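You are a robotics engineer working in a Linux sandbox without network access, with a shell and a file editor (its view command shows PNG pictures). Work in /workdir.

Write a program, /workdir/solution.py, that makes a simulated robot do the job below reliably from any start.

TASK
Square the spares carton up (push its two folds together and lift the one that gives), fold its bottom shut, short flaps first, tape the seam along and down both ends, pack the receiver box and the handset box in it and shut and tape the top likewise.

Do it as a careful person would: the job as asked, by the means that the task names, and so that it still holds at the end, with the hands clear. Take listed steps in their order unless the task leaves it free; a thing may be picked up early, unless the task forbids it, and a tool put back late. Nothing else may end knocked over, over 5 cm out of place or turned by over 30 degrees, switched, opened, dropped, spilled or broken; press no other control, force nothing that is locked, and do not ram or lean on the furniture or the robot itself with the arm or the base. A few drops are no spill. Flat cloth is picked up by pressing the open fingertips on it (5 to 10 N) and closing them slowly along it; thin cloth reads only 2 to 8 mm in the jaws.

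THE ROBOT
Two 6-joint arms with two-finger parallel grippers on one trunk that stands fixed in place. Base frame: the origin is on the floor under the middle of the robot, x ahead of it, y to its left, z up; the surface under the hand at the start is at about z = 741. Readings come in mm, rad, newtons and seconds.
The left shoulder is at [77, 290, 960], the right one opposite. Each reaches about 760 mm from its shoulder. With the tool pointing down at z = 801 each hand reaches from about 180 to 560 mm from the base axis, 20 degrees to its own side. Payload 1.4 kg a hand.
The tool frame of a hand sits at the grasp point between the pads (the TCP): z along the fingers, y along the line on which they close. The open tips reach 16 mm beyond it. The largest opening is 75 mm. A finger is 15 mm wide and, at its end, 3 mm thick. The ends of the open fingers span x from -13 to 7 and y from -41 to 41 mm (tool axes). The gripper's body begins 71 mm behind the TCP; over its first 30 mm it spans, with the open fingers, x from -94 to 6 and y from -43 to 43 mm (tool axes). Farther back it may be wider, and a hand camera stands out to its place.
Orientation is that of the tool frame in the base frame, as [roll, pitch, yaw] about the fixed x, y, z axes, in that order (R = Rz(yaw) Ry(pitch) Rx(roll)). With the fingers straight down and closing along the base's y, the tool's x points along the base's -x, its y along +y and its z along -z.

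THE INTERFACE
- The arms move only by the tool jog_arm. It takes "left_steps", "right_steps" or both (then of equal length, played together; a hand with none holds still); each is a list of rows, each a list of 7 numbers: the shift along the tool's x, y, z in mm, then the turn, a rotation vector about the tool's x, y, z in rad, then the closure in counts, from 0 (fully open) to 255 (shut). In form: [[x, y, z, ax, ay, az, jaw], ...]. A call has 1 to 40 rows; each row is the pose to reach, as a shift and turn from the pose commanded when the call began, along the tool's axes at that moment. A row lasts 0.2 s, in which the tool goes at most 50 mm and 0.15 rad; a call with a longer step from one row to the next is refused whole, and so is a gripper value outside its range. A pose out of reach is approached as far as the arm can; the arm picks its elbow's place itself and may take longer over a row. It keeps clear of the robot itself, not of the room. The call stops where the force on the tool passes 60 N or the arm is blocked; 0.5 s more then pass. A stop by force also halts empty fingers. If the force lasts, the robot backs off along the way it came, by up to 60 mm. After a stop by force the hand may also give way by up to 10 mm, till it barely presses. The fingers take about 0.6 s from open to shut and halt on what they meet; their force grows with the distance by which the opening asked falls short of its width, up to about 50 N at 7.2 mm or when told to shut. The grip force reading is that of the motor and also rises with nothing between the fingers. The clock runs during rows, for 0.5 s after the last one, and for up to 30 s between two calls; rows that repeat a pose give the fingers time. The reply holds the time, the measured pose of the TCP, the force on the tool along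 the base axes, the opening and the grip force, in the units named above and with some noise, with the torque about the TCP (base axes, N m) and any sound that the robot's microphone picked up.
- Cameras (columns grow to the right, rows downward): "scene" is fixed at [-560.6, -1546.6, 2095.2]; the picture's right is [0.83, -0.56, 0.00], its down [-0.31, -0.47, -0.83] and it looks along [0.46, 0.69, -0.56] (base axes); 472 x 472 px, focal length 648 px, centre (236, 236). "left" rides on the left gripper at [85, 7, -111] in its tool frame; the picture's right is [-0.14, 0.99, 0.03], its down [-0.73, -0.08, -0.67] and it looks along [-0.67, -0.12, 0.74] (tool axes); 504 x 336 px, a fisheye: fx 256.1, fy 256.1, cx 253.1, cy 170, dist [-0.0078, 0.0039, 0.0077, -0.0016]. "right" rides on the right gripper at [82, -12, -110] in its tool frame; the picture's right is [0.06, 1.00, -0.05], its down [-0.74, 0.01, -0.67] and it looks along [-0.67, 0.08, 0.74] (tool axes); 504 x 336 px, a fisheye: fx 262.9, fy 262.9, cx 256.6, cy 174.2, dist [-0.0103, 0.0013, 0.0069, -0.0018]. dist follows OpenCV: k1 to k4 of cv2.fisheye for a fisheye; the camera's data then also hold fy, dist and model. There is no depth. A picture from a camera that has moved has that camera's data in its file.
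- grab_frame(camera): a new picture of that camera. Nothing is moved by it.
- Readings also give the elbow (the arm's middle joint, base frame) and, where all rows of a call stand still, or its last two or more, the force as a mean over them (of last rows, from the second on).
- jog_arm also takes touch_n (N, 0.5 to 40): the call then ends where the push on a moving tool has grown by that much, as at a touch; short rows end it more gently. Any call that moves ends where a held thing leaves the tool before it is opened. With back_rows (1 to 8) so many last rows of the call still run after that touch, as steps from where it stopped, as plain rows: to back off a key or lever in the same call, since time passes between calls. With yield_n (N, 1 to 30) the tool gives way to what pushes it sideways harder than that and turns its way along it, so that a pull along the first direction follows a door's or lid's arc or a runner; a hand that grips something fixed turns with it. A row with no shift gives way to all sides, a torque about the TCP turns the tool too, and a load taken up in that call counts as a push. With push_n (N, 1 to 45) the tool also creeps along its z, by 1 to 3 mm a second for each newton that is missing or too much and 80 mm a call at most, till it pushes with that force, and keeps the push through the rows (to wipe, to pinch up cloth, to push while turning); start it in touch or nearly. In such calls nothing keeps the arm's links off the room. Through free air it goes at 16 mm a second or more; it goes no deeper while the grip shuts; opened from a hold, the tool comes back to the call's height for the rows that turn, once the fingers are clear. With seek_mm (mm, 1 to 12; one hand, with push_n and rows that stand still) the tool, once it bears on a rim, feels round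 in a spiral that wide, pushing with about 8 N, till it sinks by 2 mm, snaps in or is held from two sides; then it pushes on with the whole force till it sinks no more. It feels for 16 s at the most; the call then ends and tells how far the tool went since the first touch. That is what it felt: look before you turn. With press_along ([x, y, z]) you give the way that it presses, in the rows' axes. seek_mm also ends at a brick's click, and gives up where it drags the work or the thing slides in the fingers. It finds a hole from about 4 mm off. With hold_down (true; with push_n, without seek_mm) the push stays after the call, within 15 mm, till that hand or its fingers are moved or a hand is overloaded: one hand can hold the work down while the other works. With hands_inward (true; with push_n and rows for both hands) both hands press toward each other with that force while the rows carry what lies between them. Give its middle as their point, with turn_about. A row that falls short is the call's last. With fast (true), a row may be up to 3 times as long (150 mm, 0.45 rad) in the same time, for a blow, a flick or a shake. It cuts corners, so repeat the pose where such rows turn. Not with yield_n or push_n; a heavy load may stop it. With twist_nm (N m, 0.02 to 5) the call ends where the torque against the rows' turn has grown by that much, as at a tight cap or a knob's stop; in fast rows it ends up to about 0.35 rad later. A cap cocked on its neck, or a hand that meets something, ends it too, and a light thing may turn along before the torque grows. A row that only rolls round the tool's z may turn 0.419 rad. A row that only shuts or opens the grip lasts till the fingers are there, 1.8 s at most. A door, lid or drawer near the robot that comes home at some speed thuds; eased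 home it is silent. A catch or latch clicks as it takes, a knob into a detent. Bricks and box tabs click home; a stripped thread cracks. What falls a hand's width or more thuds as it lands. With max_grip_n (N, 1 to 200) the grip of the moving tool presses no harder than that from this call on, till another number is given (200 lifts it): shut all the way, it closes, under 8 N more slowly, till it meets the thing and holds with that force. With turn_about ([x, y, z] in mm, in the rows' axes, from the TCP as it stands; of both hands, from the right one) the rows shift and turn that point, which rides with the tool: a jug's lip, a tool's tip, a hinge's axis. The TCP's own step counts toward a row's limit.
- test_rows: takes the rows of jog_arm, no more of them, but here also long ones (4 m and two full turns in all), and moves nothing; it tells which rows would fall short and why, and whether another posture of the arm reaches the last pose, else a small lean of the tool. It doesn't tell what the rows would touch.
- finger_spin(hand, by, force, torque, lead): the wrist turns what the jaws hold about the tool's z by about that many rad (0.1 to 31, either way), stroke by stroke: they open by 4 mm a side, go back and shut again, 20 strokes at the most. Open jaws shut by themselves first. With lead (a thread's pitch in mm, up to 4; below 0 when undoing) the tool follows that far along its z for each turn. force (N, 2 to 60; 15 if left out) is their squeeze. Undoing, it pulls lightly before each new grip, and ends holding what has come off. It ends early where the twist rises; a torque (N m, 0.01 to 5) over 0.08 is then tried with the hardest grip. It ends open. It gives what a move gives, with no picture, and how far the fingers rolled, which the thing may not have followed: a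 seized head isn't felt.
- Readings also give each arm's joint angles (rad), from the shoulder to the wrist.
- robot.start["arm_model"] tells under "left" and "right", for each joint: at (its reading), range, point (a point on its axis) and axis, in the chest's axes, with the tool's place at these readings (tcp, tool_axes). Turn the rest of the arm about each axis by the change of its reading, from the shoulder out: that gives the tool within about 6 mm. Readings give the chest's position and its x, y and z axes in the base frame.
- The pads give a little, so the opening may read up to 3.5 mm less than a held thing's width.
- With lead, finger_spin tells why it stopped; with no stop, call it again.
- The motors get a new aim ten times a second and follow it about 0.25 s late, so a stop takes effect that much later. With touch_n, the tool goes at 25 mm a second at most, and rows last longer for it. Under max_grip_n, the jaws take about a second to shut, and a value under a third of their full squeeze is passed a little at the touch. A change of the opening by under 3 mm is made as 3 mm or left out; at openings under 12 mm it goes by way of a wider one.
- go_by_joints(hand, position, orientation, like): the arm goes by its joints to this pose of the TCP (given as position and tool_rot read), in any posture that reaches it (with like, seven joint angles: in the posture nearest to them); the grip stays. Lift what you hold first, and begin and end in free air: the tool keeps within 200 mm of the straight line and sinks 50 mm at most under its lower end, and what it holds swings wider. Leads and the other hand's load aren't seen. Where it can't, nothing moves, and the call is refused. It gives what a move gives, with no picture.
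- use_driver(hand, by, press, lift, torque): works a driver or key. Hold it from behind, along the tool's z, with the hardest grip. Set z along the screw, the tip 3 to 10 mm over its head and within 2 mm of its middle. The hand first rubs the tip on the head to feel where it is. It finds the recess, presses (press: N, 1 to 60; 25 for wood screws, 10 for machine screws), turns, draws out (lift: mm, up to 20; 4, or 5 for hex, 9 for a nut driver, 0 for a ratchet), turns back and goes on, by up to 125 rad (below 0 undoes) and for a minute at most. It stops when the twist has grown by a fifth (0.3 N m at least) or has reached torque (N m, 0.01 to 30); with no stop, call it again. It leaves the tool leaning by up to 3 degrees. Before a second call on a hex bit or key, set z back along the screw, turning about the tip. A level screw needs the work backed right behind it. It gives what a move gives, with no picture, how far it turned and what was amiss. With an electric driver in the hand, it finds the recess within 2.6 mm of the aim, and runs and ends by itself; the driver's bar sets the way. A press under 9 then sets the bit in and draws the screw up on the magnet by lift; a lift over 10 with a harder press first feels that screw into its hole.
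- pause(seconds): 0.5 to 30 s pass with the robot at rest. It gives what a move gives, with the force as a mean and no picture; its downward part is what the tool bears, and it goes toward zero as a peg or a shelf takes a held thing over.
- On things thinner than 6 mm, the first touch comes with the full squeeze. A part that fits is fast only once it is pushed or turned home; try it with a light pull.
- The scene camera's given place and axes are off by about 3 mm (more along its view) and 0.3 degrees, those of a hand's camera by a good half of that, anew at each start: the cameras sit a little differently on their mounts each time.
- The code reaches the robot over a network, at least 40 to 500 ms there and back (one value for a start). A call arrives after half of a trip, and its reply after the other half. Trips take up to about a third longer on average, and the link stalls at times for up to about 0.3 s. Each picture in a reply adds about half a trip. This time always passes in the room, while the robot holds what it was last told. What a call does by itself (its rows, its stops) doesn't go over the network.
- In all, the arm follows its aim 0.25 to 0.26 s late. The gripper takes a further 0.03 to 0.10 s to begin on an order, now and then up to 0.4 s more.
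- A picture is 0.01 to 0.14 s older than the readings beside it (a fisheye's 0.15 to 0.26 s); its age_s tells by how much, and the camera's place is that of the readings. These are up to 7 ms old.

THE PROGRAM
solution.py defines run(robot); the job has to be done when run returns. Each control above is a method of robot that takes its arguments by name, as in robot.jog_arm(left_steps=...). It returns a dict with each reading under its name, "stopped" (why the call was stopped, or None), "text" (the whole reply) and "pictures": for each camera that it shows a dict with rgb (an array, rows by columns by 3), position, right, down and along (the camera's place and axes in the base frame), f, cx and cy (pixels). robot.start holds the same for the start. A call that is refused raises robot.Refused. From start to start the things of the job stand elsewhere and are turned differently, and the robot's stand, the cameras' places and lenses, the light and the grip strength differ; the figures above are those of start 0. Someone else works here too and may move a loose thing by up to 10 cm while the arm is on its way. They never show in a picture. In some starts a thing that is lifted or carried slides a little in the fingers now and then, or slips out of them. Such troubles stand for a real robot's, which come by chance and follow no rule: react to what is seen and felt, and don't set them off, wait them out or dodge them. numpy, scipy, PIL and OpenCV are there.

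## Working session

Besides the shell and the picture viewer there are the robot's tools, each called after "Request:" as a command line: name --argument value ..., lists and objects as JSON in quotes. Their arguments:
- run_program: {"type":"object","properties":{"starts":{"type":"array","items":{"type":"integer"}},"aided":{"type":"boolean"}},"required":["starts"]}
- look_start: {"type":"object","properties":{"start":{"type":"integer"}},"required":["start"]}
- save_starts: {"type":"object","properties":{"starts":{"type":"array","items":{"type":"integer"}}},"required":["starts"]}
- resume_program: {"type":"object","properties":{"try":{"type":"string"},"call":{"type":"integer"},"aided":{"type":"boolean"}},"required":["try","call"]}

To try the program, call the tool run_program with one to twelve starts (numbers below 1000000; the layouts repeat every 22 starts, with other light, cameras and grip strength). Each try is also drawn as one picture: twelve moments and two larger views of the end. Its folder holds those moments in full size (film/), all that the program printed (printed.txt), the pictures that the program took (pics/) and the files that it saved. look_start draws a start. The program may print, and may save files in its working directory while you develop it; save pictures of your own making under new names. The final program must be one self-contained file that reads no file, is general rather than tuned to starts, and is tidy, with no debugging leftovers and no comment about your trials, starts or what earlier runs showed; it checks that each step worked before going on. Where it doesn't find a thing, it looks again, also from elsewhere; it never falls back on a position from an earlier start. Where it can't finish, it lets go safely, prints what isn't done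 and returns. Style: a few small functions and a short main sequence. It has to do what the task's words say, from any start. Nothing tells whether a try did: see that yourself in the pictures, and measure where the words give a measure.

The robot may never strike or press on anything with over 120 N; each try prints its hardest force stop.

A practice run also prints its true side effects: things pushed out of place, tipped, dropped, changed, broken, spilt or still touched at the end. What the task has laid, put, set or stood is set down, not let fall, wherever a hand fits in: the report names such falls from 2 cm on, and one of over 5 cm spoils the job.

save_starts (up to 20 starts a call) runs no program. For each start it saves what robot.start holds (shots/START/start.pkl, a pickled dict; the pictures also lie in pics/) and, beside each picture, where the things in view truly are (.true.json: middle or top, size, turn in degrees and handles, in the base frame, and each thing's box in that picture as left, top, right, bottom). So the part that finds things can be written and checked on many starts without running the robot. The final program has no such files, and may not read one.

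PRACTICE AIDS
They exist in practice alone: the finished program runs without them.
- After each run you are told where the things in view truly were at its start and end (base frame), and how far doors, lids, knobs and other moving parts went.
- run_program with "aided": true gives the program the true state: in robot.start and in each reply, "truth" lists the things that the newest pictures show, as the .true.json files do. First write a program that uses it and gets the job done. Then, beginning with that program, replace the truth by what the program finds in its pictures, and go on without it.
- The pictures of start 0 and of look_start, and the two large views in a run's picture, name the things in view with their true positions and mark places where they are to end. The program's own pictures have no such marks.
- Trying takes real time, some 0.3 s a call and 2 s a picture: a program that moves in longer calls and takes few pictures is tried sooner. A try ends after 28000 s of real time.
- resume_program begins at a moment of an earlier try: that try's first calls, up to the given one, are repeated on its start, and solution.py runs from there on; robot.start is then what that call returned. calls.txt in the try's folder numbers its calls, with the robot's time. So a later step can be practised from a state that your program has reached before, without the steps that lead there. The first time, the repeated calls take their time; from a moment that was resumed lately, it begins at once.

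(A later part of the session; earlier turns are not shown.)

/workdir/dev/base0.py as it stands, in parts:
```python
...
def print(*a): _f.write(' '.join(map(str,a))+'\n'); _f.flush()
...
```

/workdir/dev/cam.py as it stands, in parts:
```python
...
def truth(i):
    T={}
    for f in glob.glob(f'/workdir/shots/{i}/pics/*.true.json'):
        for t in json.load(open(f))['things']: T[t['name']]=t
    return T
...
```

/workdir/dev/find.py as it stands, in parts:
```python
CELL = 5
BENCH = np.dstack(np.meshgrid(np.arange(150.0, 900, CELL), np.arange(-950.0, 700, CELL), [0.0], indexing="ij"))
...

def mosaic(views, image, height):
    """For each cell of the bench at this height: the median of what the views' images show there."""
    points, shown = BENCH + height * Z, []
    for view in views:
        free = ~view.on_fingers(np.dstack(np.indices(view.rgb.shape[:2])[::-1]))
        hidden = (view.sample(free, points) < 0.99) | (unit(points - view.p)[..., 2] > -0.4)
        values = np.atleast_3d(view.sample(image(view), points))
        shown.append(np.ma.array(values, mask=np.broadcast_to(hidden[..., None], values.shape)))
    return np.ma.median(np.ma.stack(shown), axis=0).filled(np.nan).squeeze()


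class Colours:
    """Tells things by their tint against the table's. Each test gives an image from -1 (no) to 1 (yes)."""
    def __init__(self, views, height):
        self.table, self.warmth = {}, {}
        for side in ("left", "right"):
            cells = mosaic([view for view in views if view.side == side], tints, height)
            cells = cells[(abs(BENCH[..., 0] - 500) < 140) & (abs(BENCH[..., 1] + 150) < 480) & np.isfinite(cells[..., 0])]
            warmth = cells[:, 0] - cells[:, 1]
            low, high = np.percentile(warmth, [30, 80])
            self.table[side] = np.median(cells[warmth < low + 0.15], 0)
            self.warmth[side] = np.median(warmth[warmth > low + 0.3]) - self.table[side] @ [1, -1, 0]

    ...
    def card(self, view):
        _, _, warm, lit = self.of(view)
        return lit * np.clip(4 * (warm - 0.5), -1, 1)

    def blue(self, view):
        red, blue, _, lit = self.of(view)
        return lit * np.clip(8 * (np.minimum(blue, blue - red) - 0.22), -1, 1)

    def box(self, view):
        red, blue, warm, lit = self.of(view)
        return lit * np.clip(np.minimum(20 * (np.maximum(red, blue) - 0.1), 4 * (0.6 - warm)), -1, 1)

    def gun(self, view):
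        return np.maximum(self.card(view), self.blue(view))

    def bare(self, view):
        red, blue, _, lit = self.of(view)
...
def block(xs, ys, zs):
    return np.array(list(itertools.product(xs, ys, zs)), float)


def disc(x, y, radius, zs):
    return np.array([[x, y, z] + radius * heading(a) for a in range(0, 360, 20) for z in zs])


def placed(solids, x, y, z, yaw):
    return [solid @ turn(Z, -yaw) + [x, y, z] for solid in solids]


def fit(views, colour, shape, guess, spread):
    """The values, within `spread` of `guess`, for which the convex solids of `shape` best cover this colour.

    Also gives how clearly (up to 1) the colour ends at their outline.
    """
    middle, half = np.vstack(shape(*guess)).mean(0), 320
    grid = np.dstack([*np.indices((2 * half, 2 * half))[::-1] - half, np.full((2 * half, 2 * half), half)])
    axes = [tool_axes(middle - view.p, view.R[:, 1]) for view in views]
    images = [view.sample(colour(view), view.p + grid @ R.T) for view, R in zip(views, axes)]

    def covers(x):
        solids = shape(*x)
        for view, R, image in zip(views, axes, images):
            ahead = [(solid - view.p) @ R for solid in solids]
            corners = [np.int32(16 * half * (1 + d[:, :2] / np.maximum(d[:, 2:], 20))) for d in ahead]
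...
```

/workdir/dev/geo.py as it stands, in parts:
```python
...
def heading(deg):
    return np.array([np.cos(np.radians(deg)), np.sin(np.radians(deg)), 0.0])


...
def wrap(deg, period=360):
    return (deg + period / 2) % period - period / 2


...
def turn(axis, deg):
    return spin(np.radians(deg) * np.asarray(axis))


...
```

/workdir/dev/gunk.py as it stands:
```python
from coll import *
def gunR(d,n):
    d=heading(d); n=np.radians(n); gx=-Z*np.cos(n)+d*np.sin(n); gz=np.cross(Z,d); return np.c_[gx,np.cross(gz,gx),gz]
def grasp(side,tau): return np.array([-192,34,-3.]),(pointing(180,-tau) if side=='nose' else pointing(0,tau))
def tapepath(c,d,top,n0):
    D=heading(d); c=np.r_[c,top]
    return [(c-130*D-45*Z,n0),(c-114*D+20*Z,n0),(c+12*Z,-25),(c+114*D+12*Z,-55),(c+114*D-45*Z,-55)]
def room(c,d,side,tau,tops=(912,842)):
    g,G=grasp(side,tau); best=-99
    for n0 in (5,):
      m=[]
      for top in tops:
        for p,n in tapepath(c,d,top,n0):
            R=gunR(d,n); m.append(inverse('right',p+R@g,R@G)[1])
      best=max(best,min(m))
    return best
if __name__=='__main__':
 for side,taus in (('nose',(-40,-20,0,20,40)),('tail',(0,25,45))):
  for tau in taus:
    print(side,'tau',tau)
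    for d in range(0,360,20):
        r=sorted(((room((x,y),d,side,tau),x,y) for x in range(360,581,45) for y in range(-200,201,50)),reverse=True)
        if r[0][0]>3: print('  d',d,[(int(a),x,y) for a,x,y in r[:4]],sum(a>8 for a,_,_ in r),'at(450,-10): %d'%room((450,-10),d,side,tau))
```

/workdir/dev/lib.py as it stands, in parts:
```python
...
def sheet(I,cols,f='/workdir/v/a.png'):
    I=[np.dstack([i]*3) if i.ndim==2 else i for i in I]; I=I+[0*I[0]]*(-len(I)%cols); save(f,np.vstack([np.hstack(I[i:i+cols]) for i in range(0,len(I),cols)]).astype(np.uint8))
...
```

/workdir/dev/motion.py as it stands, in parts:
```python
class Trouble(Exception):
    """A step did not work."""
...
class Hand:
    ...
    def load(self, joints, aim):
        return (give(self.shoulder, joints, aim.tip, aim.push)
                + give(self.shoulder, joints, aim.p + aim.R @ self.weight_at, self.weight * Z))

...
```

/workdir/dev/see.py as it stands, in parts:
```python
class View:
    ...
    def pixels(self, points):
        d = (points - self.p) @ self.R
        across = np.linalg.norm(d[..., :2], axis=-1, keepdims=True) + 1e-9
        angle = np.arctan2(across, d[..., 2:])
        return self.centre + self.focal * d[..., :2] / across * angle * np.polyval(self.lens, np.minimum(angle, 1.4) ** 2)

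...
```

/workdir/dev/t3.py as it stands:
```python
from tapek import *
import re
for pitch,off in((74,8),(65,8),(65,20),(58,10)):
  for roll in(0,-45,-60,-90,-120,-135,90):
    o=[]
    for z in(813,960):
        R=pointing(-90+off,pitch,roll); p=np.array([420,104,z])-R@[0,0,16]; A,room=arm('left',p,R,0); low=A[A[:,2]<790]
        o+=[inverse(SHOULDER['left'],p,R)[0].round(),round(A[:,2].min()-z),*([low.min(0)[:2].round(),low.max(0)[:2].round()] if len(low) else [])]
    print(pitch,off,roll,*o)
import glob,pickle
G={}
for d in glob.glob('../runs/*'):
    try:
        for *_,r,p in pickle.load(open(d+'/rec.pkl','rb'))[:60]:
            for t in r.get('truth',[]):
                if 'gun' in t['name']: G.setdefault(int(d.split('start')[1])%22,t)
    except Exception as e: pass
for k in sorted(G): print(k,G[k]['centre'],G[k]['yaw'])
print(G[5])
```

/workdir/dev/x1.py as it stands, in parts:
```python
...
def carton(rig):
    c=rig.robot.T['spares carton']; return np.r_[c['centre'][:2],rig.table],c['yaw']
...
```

View /workdir/v/a.png

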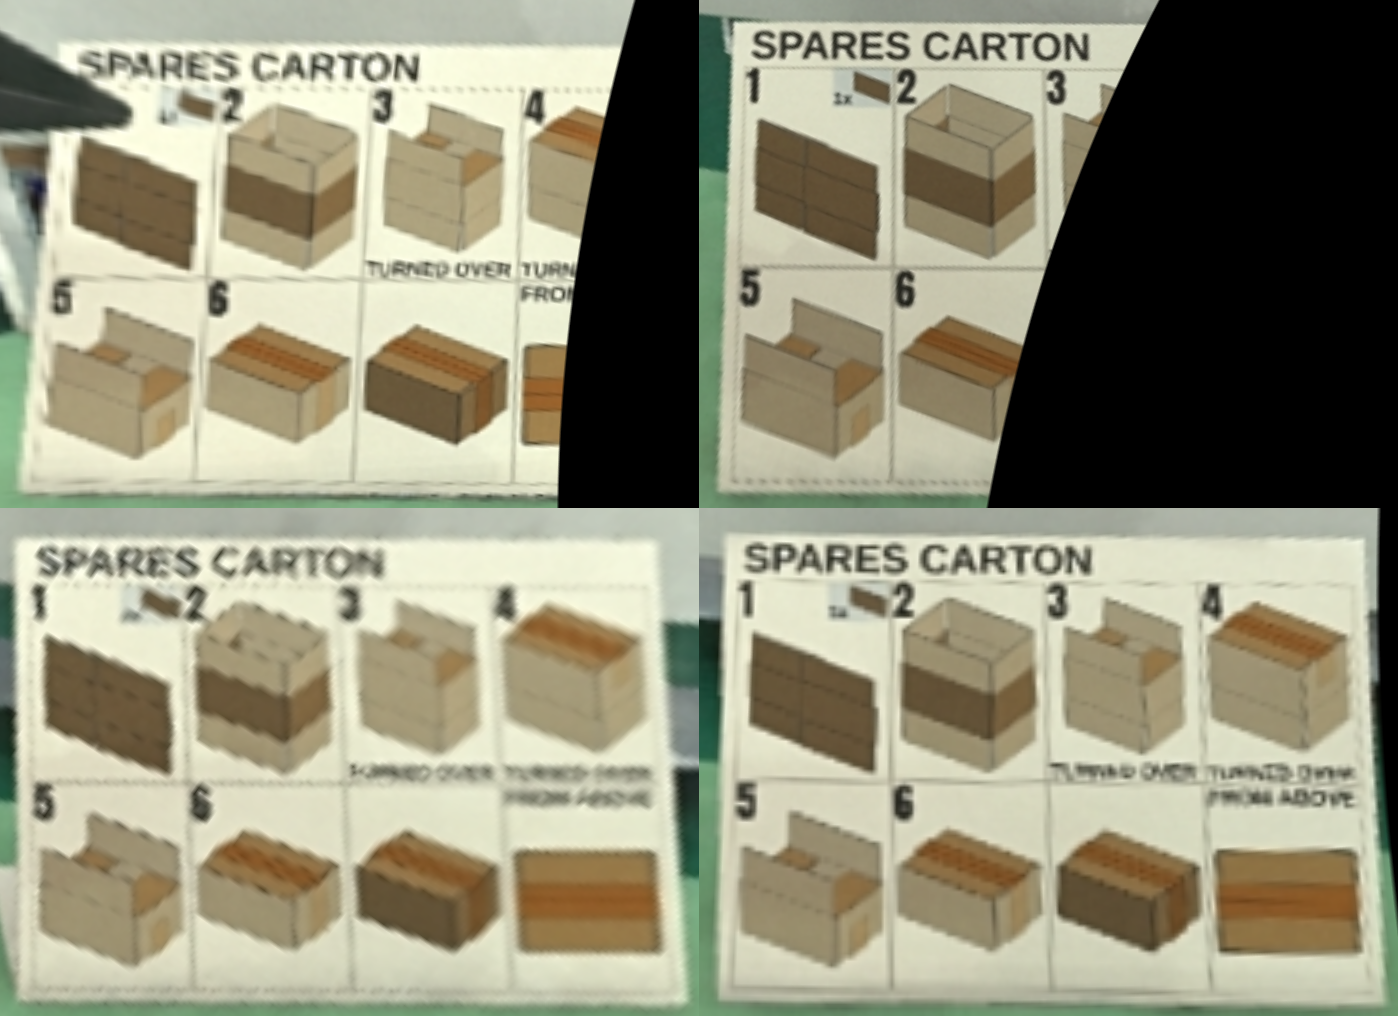

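```bash
cd /workdir; cat dev/cam.py | head -30; cat > dev/t4.py <<'E'
from cam import *
for s in range(22):
    T=truth(s); print(s,*[f"{n[:3]}{[int(x) for x in T[n]['centre'][:2]]}{T[n]['yaw']:.0f}" if n in T else '-' for n in('spares carton','receiver box','handset box','blue tape gun','carton leaflet')])
E
cd dev; python3 t4.py; cat tapek.py | head -40
```

```text
import numpy as np, cv2, json, glob, pickle
def project(c,P):
    d=np.asarray(P,float)-np.asarray(c['position'])
    x,y,z=d@np.asarray(c['right']),d@np.asarray(c['down']),d@np.asarray(c['along'])
    if c.get('model')=='fisheye':
        r=np.hypot(x,y)+1e-9; t=np.arctan2(r,z); k=c['dist']
        s=t*(1+k[0]*t**2+k[1]*t**4+k[2]*t**6+k[3]*t**8)/r
        return np.stack([c['cx']+c['f']*x*s,c['cy']+c['fy']*y*s],-1)
    return np.stack([c['cx']+c['f']*x/z,c['cy']+c['f']*y/z],-1)
def ray(c,uv):
    uv=np.asarray(uv,float)
    x=(uv[...,0]-c['cx'])/c['f']; y=(uv[...,1]-c['cy'])/c.get('fy',c['f']); z=np.ones_like(x)
    if c.get('model')=='fisheye':
        rd=np.hypot(x,y)+1e-9; t=rd.copy(); k=c['dist']
        for _ in range(8): t=rd/(1+k[0]*t**2+k[1]*t**4+k[2]*t**6+k[3]*t**8)
        x,y,z=x/rd*np.sin(t),y/rd*np.sin(t),np.cos(t)
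    d=x[...,None]*np.asarray(c['right'])+y[...,None]*np.asarray(c['down'])+z[...,None]*np.asarray(c['along'])
    return d/np.linalg.norm(d,axis=-1,keepdims=True)
def load(png):
    c=json.load(open(png[:-4]+'.json')); c['rgb']=cv2.imread(png)[...,::-1].copy()
    for k in ('position','right','down','along'): c[k]=np.array(c[k])
    return c
def truth(i):
    T={}
    for f in glob.glob(f'/workdir/shots/{i}/pics/*.true.json'):
        for t in json.load(open(f))['things']: T[t['name']]=t
    return T
def start(i): return pickle.load(open(f'/workdir/shots/{i}/start.pkl','rb'))
def ortho(c,o,ex,ey,w,h,s):
    u,v=np.meshgrid((np.arange(w)-w/2)/s,(h/2-np.arange(h))/s)
0 spa[463, -87]-50 rec[378, 126]130 han[335, 259]-109 blu[470, -513]56 -
1 spa[530, -70]-137 rec[657, 108]4 han[475, 170]89 - -
2 - rec[329, 79]125 han[567, 162]-49 blu[491, -517]31 -
3 spa[496, -247]-101 rec[484, -4]-72 han[613, 5]144 - -
4 spa[360, -103]-82 rec[351, 235]-173 han[502, 103]174 blu[540, -496]19 -
5 spa[544, -252]-98 rec[484, -12]19 han[663, 89]-134 - -
6 spa[492, -257]-92 rec[612, -33]74 han[620, 138]0 - -
7 spa[390, -77]-94 rec[427, 192]-82 han[577, 160]-27 - -
8 spa[463, -204]-98 rec[382, 45]90 han[602, -14]-68 - -
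9 spa[450, -85]-69 rec[386, 134]-41 han[598, 100]53 blu[591, -473]-16 -
10 spa[491, -192]-87 rec[450, 197]-121 han[440, 0]-95 - -
11 spa[513, -141]-122 rec[459, 185]-13 han[582, 79]7 - -
12 spa[524, -95]-111 rec[343, 121]98 han[472, 122]85 - -
13 spa[424, -281]25 rec[518, -39]68 han[356, -39]-100 blu[443, -619]30 -
14 spa[425, -78]-108 rec[475, 101]-59 han[638, 96]-160 blu[472, -540]44 -
15 spa[449, -185]-76 rec[375, 235]150 han[457, 122]174 - -
16 spa[378, -114]-26 rec[277, 82]80 han[429, 195]-11 blu[580, -513]46 -
17 spa[468, -112]-122 rec[656, 91]177 han[401, 180]81 - -
18 spa[400, -87]-86 rec[541, 118]78 han[370, 162]178 - car[798, -151]-107
19 spa[430, 17]-74 rec[424, 266]-47 han[661, 218]143 blu[503, -358]2 -
20 spa[493, -108]-78 rec[354, 100]-170 han[568, 137]-28 - -
21 spa[469, -154]-85 rec[401, 78]-115 han[555, 38]174 - -
from coll import *
from gunk import gunR
from scipy.spatial import cKDTree
def tube(a,b,r,n=8):
    e=unit(b-a); p=unit(np.cross(e,[.1,.2,1])); q=np.cross(e,p)
    return np.array([c+r*(np.cos(t)*p+np.sin(t)*q) for c in np.linspace(a,b,n) for t in np.arange(8)*np.pi/4])
def arm(side,p,R,w):
    P,q,room=arm_points(side,p,R,w); L=links(SHOULDER[side],q)
    return np.vstack([P,tube(L[1][0],L[2][0],38),tube(L[2][0],L[2][0]+L[2][1]@[60,0,60],42,3)]),room
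GUN=np.array([[x,34+y,z] for x in range(-295,-160,20) for y in(-11,11) for z in(-17,17)]+[[-106+54*np.cos(t),59.5+54*np.sin(t),z] for t in np.arange(16)*np.pi/8 for z in(-29,0,29)]+[[x,y,z] for x,y in((10,0),(0,-11),(-12,26),(-40,0),(-80,0),(-120,0),(-160,20)) for z in(-29,29)])
POLE=tube(np.array([0,0,900.]),np.array([0,0,1500.]),20,30)
def dist(A,B): return cKDTree(A).query(B)[0].min()
def score(c,d,tau,hu=-10,lean=28,pitch=25,v=False):
    D=heading(d); G=pointing(180,-tau); g=np.array([-192,34,-3.]); V=heading(d-90); o=[]
    for top in (915,835):
        C=np.r_[c,top]; R=turn(D,lean)@pointing(d+180,pitch); H,hr=arm('left',C-hu*D+50*V-R@[0,0,16],R,0)
        R=pointing(d+180,33); H1,hr1=arm('left',C+60*D-R@[0,0,16],R,36)
        for i,(p,n) in enumerate([(C-135*D-45*Z,8),(C-114*D+22*Z,8),(C-20*D+12*Z,8),(C-20*D+12*Z,8),(C+40*D+12*Z,-25),(C+100*D+20*Z,-55),(C+125*D,-55),(C+114*D-45*Z,-55),(C+120*D-45*Z,-35)]):
            R=gunR(d,n); A,r=arm('right',p+R@g,R@G,22); A=np.vstack([A,p+GUN@R.T])
            o.append([r,min(hr,hr1),dist(A,H1 if i<3 else H),dist(A,POLE),plate(A)])
    if v: print(np.array(o))
    return np.min(o,0)
if __name__=='__main__':
    res=[]
    for tau in (10,20,30):
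      for d in (130,140,150,160):
        for x in (430,470,510):
          for y in (-150,-100,-50,0,50):
            s=score((x,y),d,tau); res.append((min(s[0]*2,s[1]*2,*s[2:]),tau,d,x,y,s))
    res.sort(key=lambda r:-r[0])
    for r in res[:25]: print(*r[1:])
```

View /workdir/v/layouts.png

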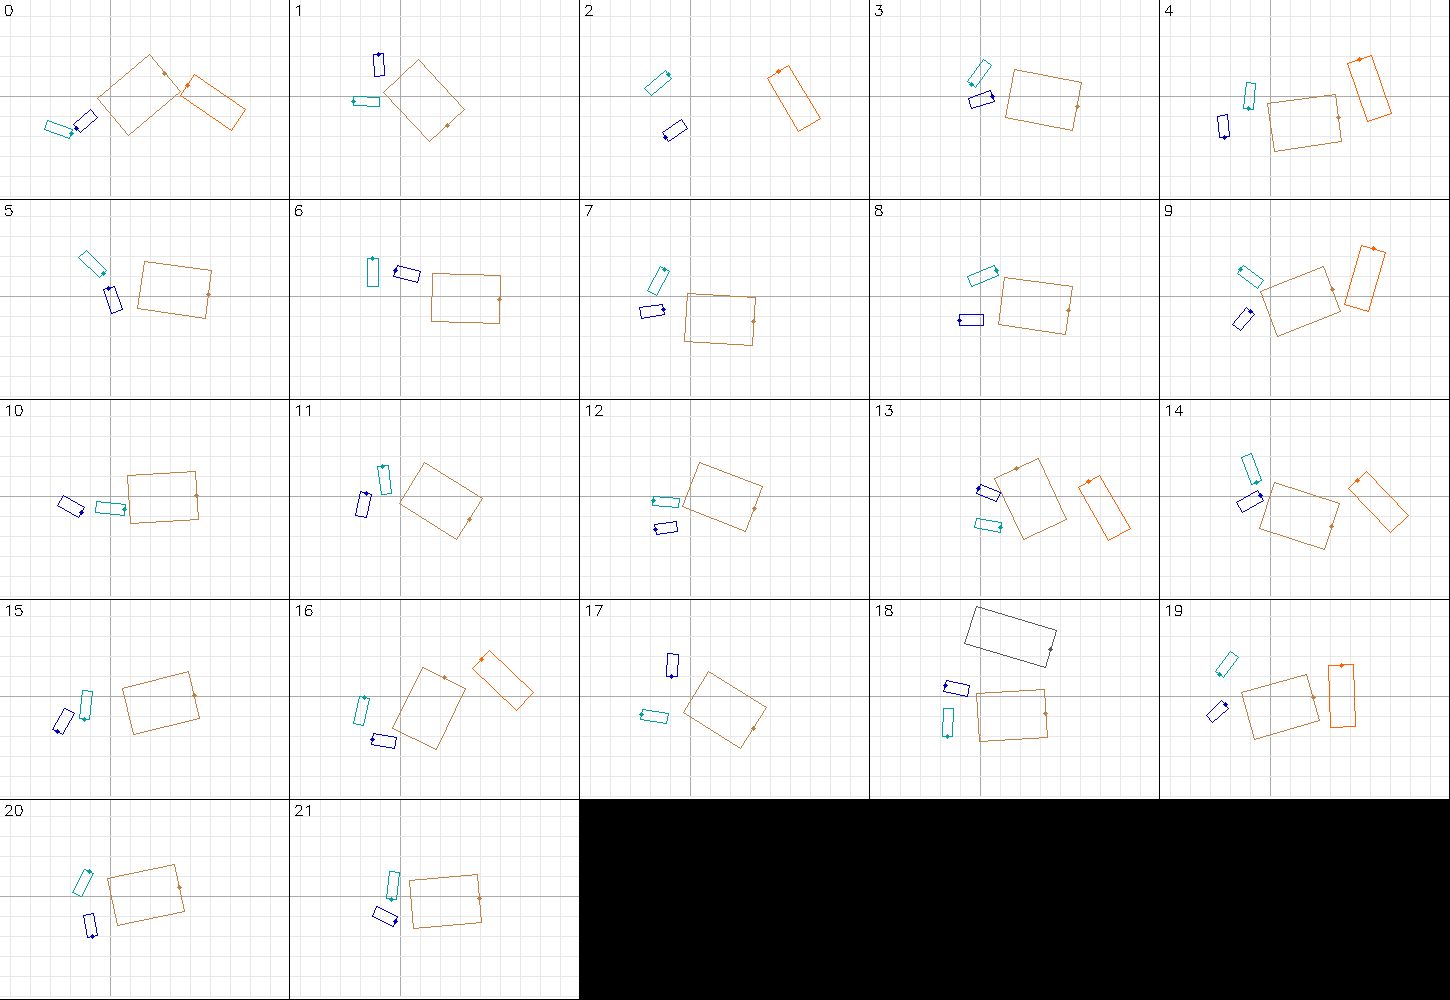

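```bash
cd /workdir/dev; python3 - <<'E'
s=open('find.py').read()
s=s.replace('''def mosaic(views, image, height):
    """For each cell of the bench at this height: the median of what the views' images show there."""
    points, shown = BENCH + height * Z, []
''','''def mosaic(views, image, points):
    """For each of a grid of points, the median of what the views' images show there."""
    shown = []
''').replace("tints, height)","tints, BENCH + height * Z)").replace("low, high = np.percentile(warmth, [30, 80])","low = np.percentile(warmth, 30)")
s=s[:s.index('GUN = [')]+'''def footprint(solids, yaw, margin=0):
    """The cells round their origin that lie within this margin of the solids."""
    beside = np.ones((121, 121), np.uint8)
    for solid in placed(solids, 0, 0, 0, yaw):
        cv2.fillConvexPoly(beside, cv2.convexHull(np.int32(solid[:, 1::-1] / CELL + 60.5)), 0)
    return np.float32(cv2.distanceTransform(beside, cv2.DIST_L2, 3) * CELL <= margin)


def cuboid(length, width, height):
    return [block((-length / 2, length / 2), (-width / 2, width / 2), (0, height))]


class Thing:
    """Something on the table: the name of its colour, its convex solids, and their origin and heading."""

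    def __init__(self, rig, name, colour, solids):
        self.rig, self.name, self.colour, self.solids = rig, name, colour, solids
        self.p, self.yaw = 0 * Z, 0

    def at(self, x=0, y=0, z=0):
        return self.p + turn(Z, self.yaw) @ [x, y, z]

    def covers(self, margin):
        """The cells of the bench within this margin of the thing."""
        origin = np.float32(abs(BENCH - self.p + 1e-6)[..., :2].max(-1) < CELL / 2)
        return cv2.filter2D(origin, -1, footprint(self.solids, self.yaw + 180, margin), borderType=0) > 0.5

    def search(self, views):
        """Put it roughly where its colour has its outline, away from the other things."""
        points = BENCH + (self.rig.table + 0.7 * np.vstack(self.solids)[:, 2].max()) * Z
        cells = np.nan_to_num(mosaic(views, getattr(self.rig.colours, self.colour), points))
        for other in set(self.rig.things) - {self}:
            cells[other.covers(15)] = -1
        scores = [cv2.filter2D(cells, -1, 2 * footprint(self.solids, yaw) - footprint(self.solids, yaw, 25))
                  for yaw in range(0, 360, 5)]
        step, row, column = np.unravel_index(np.argmax(scores), np.shape(scores))
        self.p, self.yaw = BENCH[row, column] + self.rig.table * Z, wrap(5 * step)

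    def locate(self, views, within=(20, 20, 10), shape=None, sizes=(), spread=()):
        """Fit its place and heading, and the sizes of `shape`, to the views. Gives the sizes, or None if unclear."""
        shape = shape or (lambda: self.solids)
        (x, y, yaw, *sizes), self.clarity = fit(
            views, getattr(self.rig.colours, self.colour),
            lambda x, y, yaw, *sizes: placed(shape(*sizes), x, y, self.rig.table, yaw),
            [*self.p[:2], self.yaw, *sizes], [*within, *spread])
        if self.clarity < 0.35:
            return None
        self.p, self.yaw, self.solids = np.array([x, y, self.rig.table]), yaw, shape(*sizes)
        return sizes


GUN = [block((-153, -28), (-28, -6), (12, 46)), disc(36, 8.5, 54, (5, 53)), disc(142, -51, 11.5, (5, 53))]


def find_things(rig, views):
    """Find the table's height, the carton, the tape gun and the boxes."""
    rig.table = 741
    rig.colours = Colours(views, rig.table)
    rig.things = carton, rig.gun, *rig.boxes = [
        Thing(rig, "carton", "card", cuboid(340, 241, 9)), Thing(rig, "tape gun", "gun", GUN),
        Thing(rig, "receiver box", "blue", cuboid(115, 54, 36)), Thing(rig, "handset box", "box", cuboid(135, 50, 30))]
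    rig.carton = carton
    carton.search(views)
    rig.table = fit(views, rig.colours.card, lambda *x: placed(carton.solids, *x), [*carton.p, carton.yaw], [20, 20, 20, 8])[0][2]
    for thing in rig.things:
        thing.search(views)
        size = (cuboid, np.ptp(thing.solids[0], axis=0), (20, 10, 7)) if thing in rig.boxes else ()
        if thing.locate(views, (20, 20, 10), *size) is None:
            raise Trouble(f"the {thing.name} is not to be seen")
    # The slits between the upper flaps lie nearer to the fold that stays down.
    across = np.r_[-115:-55:3, 55:115:3]
    points = np.array([[carton.at(along, y, 9) for y in across] for along in np.r_[-40:-20, 20:40]])
    near, far = np.nanmean(mosaic(views, tints, points)[..., 2], axis=1).reshape(2, -1).min(1)
    carton.yaw = wrap(carton.yaw + 180 * (far < near))
    rig.dbg = near, far
'''
open('find.py','w').write(s)
E
cat > t4.py <<'E'
from lib import *
for s in (13,19,2,5):
  views,T,rig=pickle.load(open(f'/tmp/cal_056_start{s}.pkl','rb'))
  t0=time.time(); find_things(rig,views); print(s,'t',round(time.time()-t0),rig.table,T['spares carton']['foot_top_z'],rig.dbg)
  for t,n in zip(rig.things,('spares carton','blue tape gun','receiver box','handset box')):
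    c=np.array(T[n]['centre'])+(70*heading(T[n]['yaw']) if t is rig.carton else 0)
    print('  ',n,(t.p-c)[:2],round(wrap(t.yaw-T[n]['yaw']),1),round(t.clarity,2),np.ptp(t.solids[0],axis=0),T[n]['size'])
E
python3 t4.py
```

```text
13 t 36 745.1306812791951 [744.0, 747.0] (np.float32(4.5851197), np.float32(5.1892495))
   spares carton [-1.1  0.2] -0.6 0.83 [340. 241.   9.] [200.0, 101.0, 4.0]
   blue tape gun [61.2 28.1] 138.5 0.53 [125.  22.  34.] [307.0, 125.0, 58.0]
   receiver box [-143.5 -664.8] -37.1 0.54 [103.1  44.   29. ] [109.0, 51.0, 34.0]
   handset box [1.  0.2] 179.9 0.93 [125.7  46.6  32.4] [128.0, 48.0, 29.0]Traceback (most recent call last):
  File "/workdir/dev/t4.py", line 4, in <module>
    t0=time.time(); find_things(rig,views); print(s,'t',round(time.time()-t0),rig.table,T['spares carton']['foot_top_z'],rig.dbg)
                    ~~~~~~~~~~~^^^^^^^^^^^
  File "/workdir/dev/find.py", line 176, in find_things
    raise Trouble(f"the {thing.name} is not to be seen")
lib.Trouble: the receiver box is not to be seen
```

```bash
cd /workdir/dev; cat > t5.py <<'E'
from lib import *
I=[]
for s in (13,19,2,5):
  views,T,rig=pickle.load(open(f'/tmp/cal_056_start{s}.pkl','rb'))
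  C=Colours(views,741); t0=time.time()
  for f in (C.gun,C.blue):
    m=mosaic(views,f,BENCH+783*Z); I.append(cv2.resize(np.nan_to_num(m*127+127,nan=100)[::-1,::-1],None,fx=1.4,fy=1.4))
  I.append(cv2.resize(np.nan_to_num(mosaic(views,lambda v:v.rgb,BENCH+783*Z))[::-1,::-1],None,fx=1.4,fy=1.4)); print(time.time()-t0)
sheet(I,3)
E
python3 t5.py
```

```text
2.634814739227295
2.566441059112549
2.611717462539673
2.617262840270996
```

View /workdir/v/a.png

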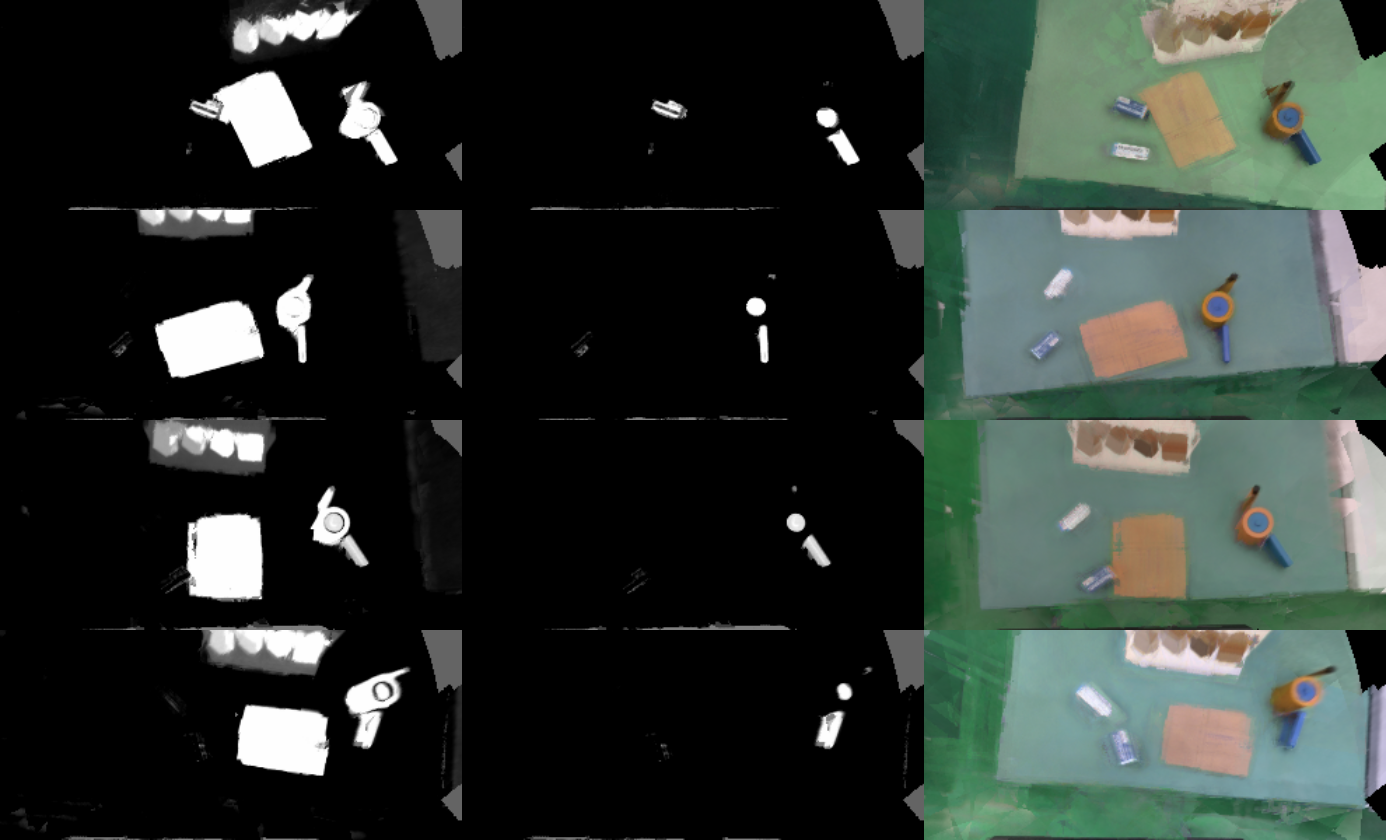

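```bash
cd /workdir/dev; python3 - <<'E'
s=open('find.py').read()
s=s.replace('''    def gun(self, view):
        return np.maximum(self.card(view), self.blue(view))

''','')
s=s.replace('''    """Something on the table: the name of its colour, its convex solids, and their origin and heading."""

    def __init__(self, rig, name, colour, solids):
        self.rig, self.name, self.colour, self.solids = rig, name, colour, solids''','''    """Something on the table: convex solids of a named colour, the rest of it, and their origin and heading."""

    def __init__(self, rig, name, colour, solids, rest=()):
        self.rig, self.name, self.colour, self.solids, self.rest = rig, name, colour, solids, list(rest)''')
s=s.replace("footprint(self.solids, self.yaw + 180, margin)","footprint(self.solids + self.rest, self.yaw + 180, margin)")
s=s.replace('''GUN = [block((-153, -28), (-28, -6), (12, 46)), disc(36, 8.5, 54, (5, 53)), disc(142, -51, 11.5, (5, 53))]
''','''HANDLE_AND_HUB = [block((-153, -28), (-28, -6), (12, 46)), disc(36, 8.5, 35, (53, 58))]
ROLL_AND_NOSE = [disc(36, 8.5, 54, (0, 58)), block((20, 153), (-62, -20), (0, 58))]
''')
s=s.replace('''Thing(rig, "tape gun", "gun", GUN),
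        Thing(rig, "receiver box", "blue", cuboid(115, 54, 36)), Thing(rig, "handset box", "box", cuboid(135, 50, 30))]''','''Thing(rig, "tape gun", "blue", HANDLE_AND_HUB, ROLL_AND_NOSE),
        Thing(rig, "box", "box", cuboid(126, 52, 34)), Thing(rig, "box", "box", cuboid(126, 52, 34))]''').replace("(20, 10, 7))","(28, 12, 9))")
s=s.replace('''    rig.dbg = near, far
''','''    rig.boxes.sort(key=lambda box: np.nanmean(mosaic(views, tints, BENCH[box.covers(0)][None] + (rig.table + 30) * Z)[:, 2]))
    rig.boxes[0].name, rig.boxes[1].name = "receiver box", "handset box"
    rig.dbg = near, far, [np.nanmean(mosaic(views, tints, BENCH[box.covers(0)][None] + (rig.table + 30) * Z),0) for box in rig.boxes]
''')
s=s.replace('''    grid = np.dstack([*np''','''    views = [view for view in views if (abs(view.pixels(middle) - view.centre) < 1.2 * view.centre).all()]
    views = sorted(views, key=lambda view: np.linalg.norm(middle - view.p))[:10]
    grid = np.dstack([*np''')
open('find.py','w').write(s)
E
cat >> t4.py <<'E'
  t=T['blue tape gun']; print('   hub',fit(views,rig.colours.blue,lambda x,y,r,z,a,b,c,d:placed([block((a,b),(c,d),(12,46)),disc(x,y,r,(z-3,z))],*t['centre'][:2],t['foot_top_z'][0],t['yaw']),[36,8,35,56,-153,-28,-28,-6],[8]*8))
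E
python3 t4.py
```

```text
13 t 18 742.6879858142509 [744.0, 747.0] (np.float32(4.7003536), np.float32(5.189508), [array([-0.1,  0.1,  4.9], dtype=float32), array([-0. ,  0. ,  5.3], dtype=float32)])
   spares carton [0.6 1.3] -0.6 0.86 [340. 241.   9.] [200.0, 101.0, 4.0]
   blue tape gun [-0.5  0.5] 1.8 0.72 [125.  22.  34.] [307.0, 125.0, 58.0]
   receiver box [-161.1    0.2] 12.2 0.94 [124.9  46.   34.8] [109.0, 51.0, 34.0]
   handset box [163.3  -1. ] 168.8 0.91 [108.9  50.9  35.6] [128.0, 48.0, 29.0]
   hub (array([  35.1,   10.4,   33.4,   54.8, -153.3,  -25.9,  -23.1,   -9.6]), np.float32(0.86224806))
19 t 17 741.6774078005056 [741.0, 744.0] (np.float32(5.2601337), np.float32(4.8737197), [array([-0.1,  0.2,  5.1], dtype=float32), array([-0. ,  0. ,  5.3], dtype=float32)])
   spares carton [-0.5 -3. ] 0.9 0.83 [340. 241.   9.] [200.0, 101.0, 4.0]
   blue tape gun [ 5.5 -2.7] 0.8 0.69 [125.  22.  34.] [307.0, 125.0, 58.0]
   receiver box [-3.2 -1.8] -180.0 0.87 [105.   47.3  34.2] [107.0, 50.0, 34.0]
   handset box [-4.6  1.2] -0.3 0.89 [124.9  45.3  25.1] [126.0, 47.0, 28.0]
   hub (array([  42. ,    7. ,   32.3,   52.1, -145.9,  -21.5,  -30.6,  -11.7]), np.float32(0.8585734))Traceback (most recent call last):
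  File "/workdir/dev/t4.py", line 4, in <module>
    t0=time.time(); find_things(rig,views); print(s,'t',round(time.time()-t0),rig.table,T['spares carton']['foot_top_z'],rig.dbg)
                                                                                        ~^^^^^^^^^^^^^^^^^
KeyError: 'spares carton'
```

```bash
cd /workdir/dev; python3 - <<'E'
s=open('find.py').read()
s=s.replace("disc(36, 8.5, 35, (53, 58))","disc(36, 8.5, 33, (52, 55))")
i=s.index("    rig.boxes.sort(")
s=s[:i]+'''    rig.boxes.sort(key=lambda box: np.nanmean(mosaic(views, tints, BENCH[box.covers(0)][None] + box.at(z=30) * Z) @ [0, -2, 1]))
    rig.boxes[0].name, rig.boxes[1].name = "receiver box", "handset box"
'''
open('find.py','w').write(s)
E
python3 t3.py | head -15; cat coll.py; grep -v '^ ' ../runs/053_start18/log.txt | tail -14 | cut -c1-200; grep '^ ' ../runs/053_start18/log.txt | tail -5
```

```text
74 8 0 [ -6.  33.  40. -23. -69.  48.] -62 [369. 235.] [428. 279.] [ -6.  10.  30.  10. -69.  48.] -62
74 8 -45 [ -4.  39.  31. -17. -70.   7.] -52 [326. 224.] [370. 268.] [ -4.  17.  23.  14. -70.   7.] -52
74 8 -60 [ -4.  42.  29. -16. -70.  -7.] -35 [323. 225.] [341. 243.] [ -4.  20.  22.  14. -70.  -7.] -35
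74 8 -90 [ -2.  46.  27. -15. -71. -34.] -17 [ -2.  23.  22.  13. -71. -34.] -17
74 8 -120 [ -2.  50.  27. -17. -71. -62.] -57 [419. 195.] [476. 247.] [ -2.  25.  25.  10. -71. -62.] -57
74 8 -135 [ -2.  51.  29. -19. -71. -76.] -69 [403. 184.] [486. 247.] [ -2.  25.  27.   8. -71. -76.] -69
74 8 90 [ -6.  39.  51. -39. -69. 139.] -17 [ -6.   6.  46.  -1. -69. 139.] -17
65 8 0 [ -9.  29.  36.  -7. -60.  55.] -37 [370. 242.] [427. 273.] [ -9.  10.  22.  26. -60.  55.] -37
65 8 -45 [ -6.  35.  28.  -1. -61.  14.] -26 [343. 237.] [358. 257.] [ -6.  17.  15.  29. -61.  14.] -26
65 8 -60 [ -6.  38.  26.  -0. -62.   0.] -11 [ -6.  19.  14.  30. -62.   0.] -13
65 8 -90 [ -4.  42.  24.   0. -62. -27.] -3 [ -4.  22.  15.  29. -62. -27.] -14
65 8 -120 [ -3.  45.  25.  -2. -63. -54.] -40 [443. 210.] [475. 253.] [ -3.  23.  18.  27. -63. -54.] -40
65 8 -135 [ -2.  45.  27.  -3. -63. -68.] -51 [423. 205.] [471. 255.] [ -2.  23.  21.  25. -63. -68.] -51
65 8 90 [ -7.  31.  49. -20. -61. 147.] -3 [ -7.   4.  39.  18. -61. 147.] -3
65 20 0 [-11.  26.  48. -31. -51.  36.] -37 [337. 229.] [397. 270.] [-11.   2.  35.   6. -51.  36.] -37
from geo import *
np.set_printoptions(precision=1,suppress=True,linewidth=220)
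def seg(a,b,n=6): return np.linspace(a,b,n)
def hand_points(w):
    P=[]
    front=[(7,16,3),(11,0,5),(14,-15,8),(20,-40,18),(20,-62,23)]
    back=[(-7,16,3),(-15,0,5),(-25,-15,7),(-46,-46,12),(-68,-58,16),(-92,-62,20)]
    for s in(1,-1):
        for e in(front,back):
            for a,b in zip(e,e[1:]):
                for k in(0,1): P+=list(seg([a[0],s*(w/2+k*a[2]),a[1]],[b[0],s*(w/2+k*b[2]),b[1]],4))
    for z in(-71,-101):
        for y in(-43,0,43): P+=list(seg([-94,y,z],[6,y,z],5))
    for z in(-125,-150,-175,-195):
        for a in range(0,360,45): P.append(np.array([-44,0,z])+31*heading(a))
    P+=list(seg([-10,0,-122],[85,0,-122],6))
    for y in(-27,0,27): P+=[[104,y,-120],[87,y,-101],[87,y,-139],[69,y,-120]]
    return np.array(P,float)
_H={}
def arm_points(side,p,R,w=0):
    q,room=inverse(SHOULDER[side],p,R); room=((q-JOINT_LIMITS.T)*[[1],[-1]]).min()-room; L=links(SHOULDER[side],q)
    if w not in _H: _H[w]=hand_points(w)
    P=[p+_H[w]@R.T]
    o,M=L[3]
    P.append(o+np.array([np.array([74,0,z])+32*heading(a) for z in(40,92) for a in range(0,360,45)]+[np.array([36*np.cos(a),y,36*np.sin(a)]) for y in(-36,36) for a in np.arange(8)*np.pi/4])@M.T)
    o,M=L[2]
    P.append(o+np.array([[x,y,60+z] for x in range(0,240,40) for y in(-25,25) for z in(-25,25)])@M.T)
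    return np.vstack(P),q,room
def boxdist(P,c,R,half):
    d=np.abs((P-c)@R)-half
    return np.linalg.norm(np.maximum(d,0),axis=-1)+np.minimum(d.max(-1),0)
def plate(P): return boxdist(P,np.array([0,0,865.]),np.eye(3),np.array([125,400,30.])).min()
#198 jog_ 397.0 L [345. 119. 853.] e [-1.5  0.8 -1.3] [-0.  0.  0.] w0 f [ 0.  -0.8 -0.4] R [ 414. -181.  853.] e [-2.1  1.1 -1.9] [-0.  1. -0.] w0 f [-0.1 -1.   0.8]
#199 grab scene
#200 jog_ 398.9 L [356.  71. 853.] e [ 0.4  0.4 -0. ] [-0.  0.  0.] w0 f [ 0.2 -0.4 -0.2] R [ 403. -132.  853.] e [-1.2  0.2 -1.9] [-0.  0.  0.] w0 f [-0.2 -0.6  0.6]
#201 jog_ 400.0 L [356.  71. 853.] e [ 1.7 -1.6  1.4] [-0. -0.  0.] w0 f [ 0.5 -3.8  0.1] R [ 403. -132.  853.] e [-2.1  3.2 -1. ] [ 0.  0. -0.] w0 f [-2.2  3.5  1.1]
#202 jog_ 402.4 L [374.  75. 890.] e [-0.5 -1.2  1.5] [-0. -0. -0.] w0 f [ 0.8 -5.  -0.5] R [ 410. -130.  890.] e [-4.7  3.5 -2.9] [1. 1. 1.] w0 f [-0.6  3.2  0.8]
#203 jog_ 404.9 L [393.  78. 928.] e [-1.6 -1.2  1.5] [-0. -0. -0.] w0 f [ 0.3 -4.9 -0.5] R [ 416. -128.  928.] e [-2.2  2.2 -3.7] [0. 0. 0.] w0 f [-0.4  4.3  0.5]
#204 grab scene
#205 jog_ 407.7 L [411.  82. 928.] e [-1.  -0.6 -1.2] [0. 1. 0.] w0 f [-0.5 -4.8 -0.3] R [ 423. -126.  928.] e [-1.4  1.6 -3.6] [-0. -0.  0.] w0 f [-0.5  4.8  0.4]
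#206 jog_ 410.2 L [430.  85. 928.] e [-0.7 -0.9 -1.6] [0. 0. 0.] w0 f [-0.  -5.4  0.5] R [ 430. -123.  928.] e [-1.4  0.9 -3.2] [-0.  0.  0.] w0 f [-0.9  4.9 -0. ]
#207 grab scene
#208 jog_ 412.6 L [430.  85. 859.] e [-2.5 -0.7  1.8] [-1.  0. -0.] w0 f [-0.4 -5.4 -0.9] R [ 430. -123.  859.] e [-0.1  0.9  1.1] [-0. -0. -0.] w0 f [-0.8  5.  -0.1]
#209 jog_ 413.6 L [430.  85. 859.] e [-0.1  1.   1.9] [-1.  0. -0.] w0 f [-0.1 -0.6 -0.8] R [ 430. -123.  859.] e [ 0.  -0.6  0.4] [ 0. -0. -0.] w0 f [-1.5 -0.5 -0.5]
#210 jog_ 414.9 L [430. 115. 859.] e [ 0.5  1.  -0.2] [-0. -0.  0.] w0 f [ 0.5 -0.8  0.1] R [ 430. -153.  859.] e [-0.7 -0.5 -0.2] [-0.  0.  0.] w0 f [2.4 1.5 0.2]
#211 grab scene
         bB=90 fB=91 lB=93 lW=90 rB=94 rW=90 spa[439, -20, 942]y-88t163
         bB=90 fB=91 lB=93 lW=90 rB=94 rW=90 spa[435, -20, 880]y-88t180
         bB=90 fB=91 lB=93 lW=90 rB=94 rW=90 spa[436, -21, 880]y-88t180
         bB=90 fB=91 lB=93 lW=90 rB=94 rW=90 spa[435, -21, 880]y-88t180
         bB=90 fB=91 lB=93 lW=90 rW=90 spa[435, -21, 880]y-88t180
```

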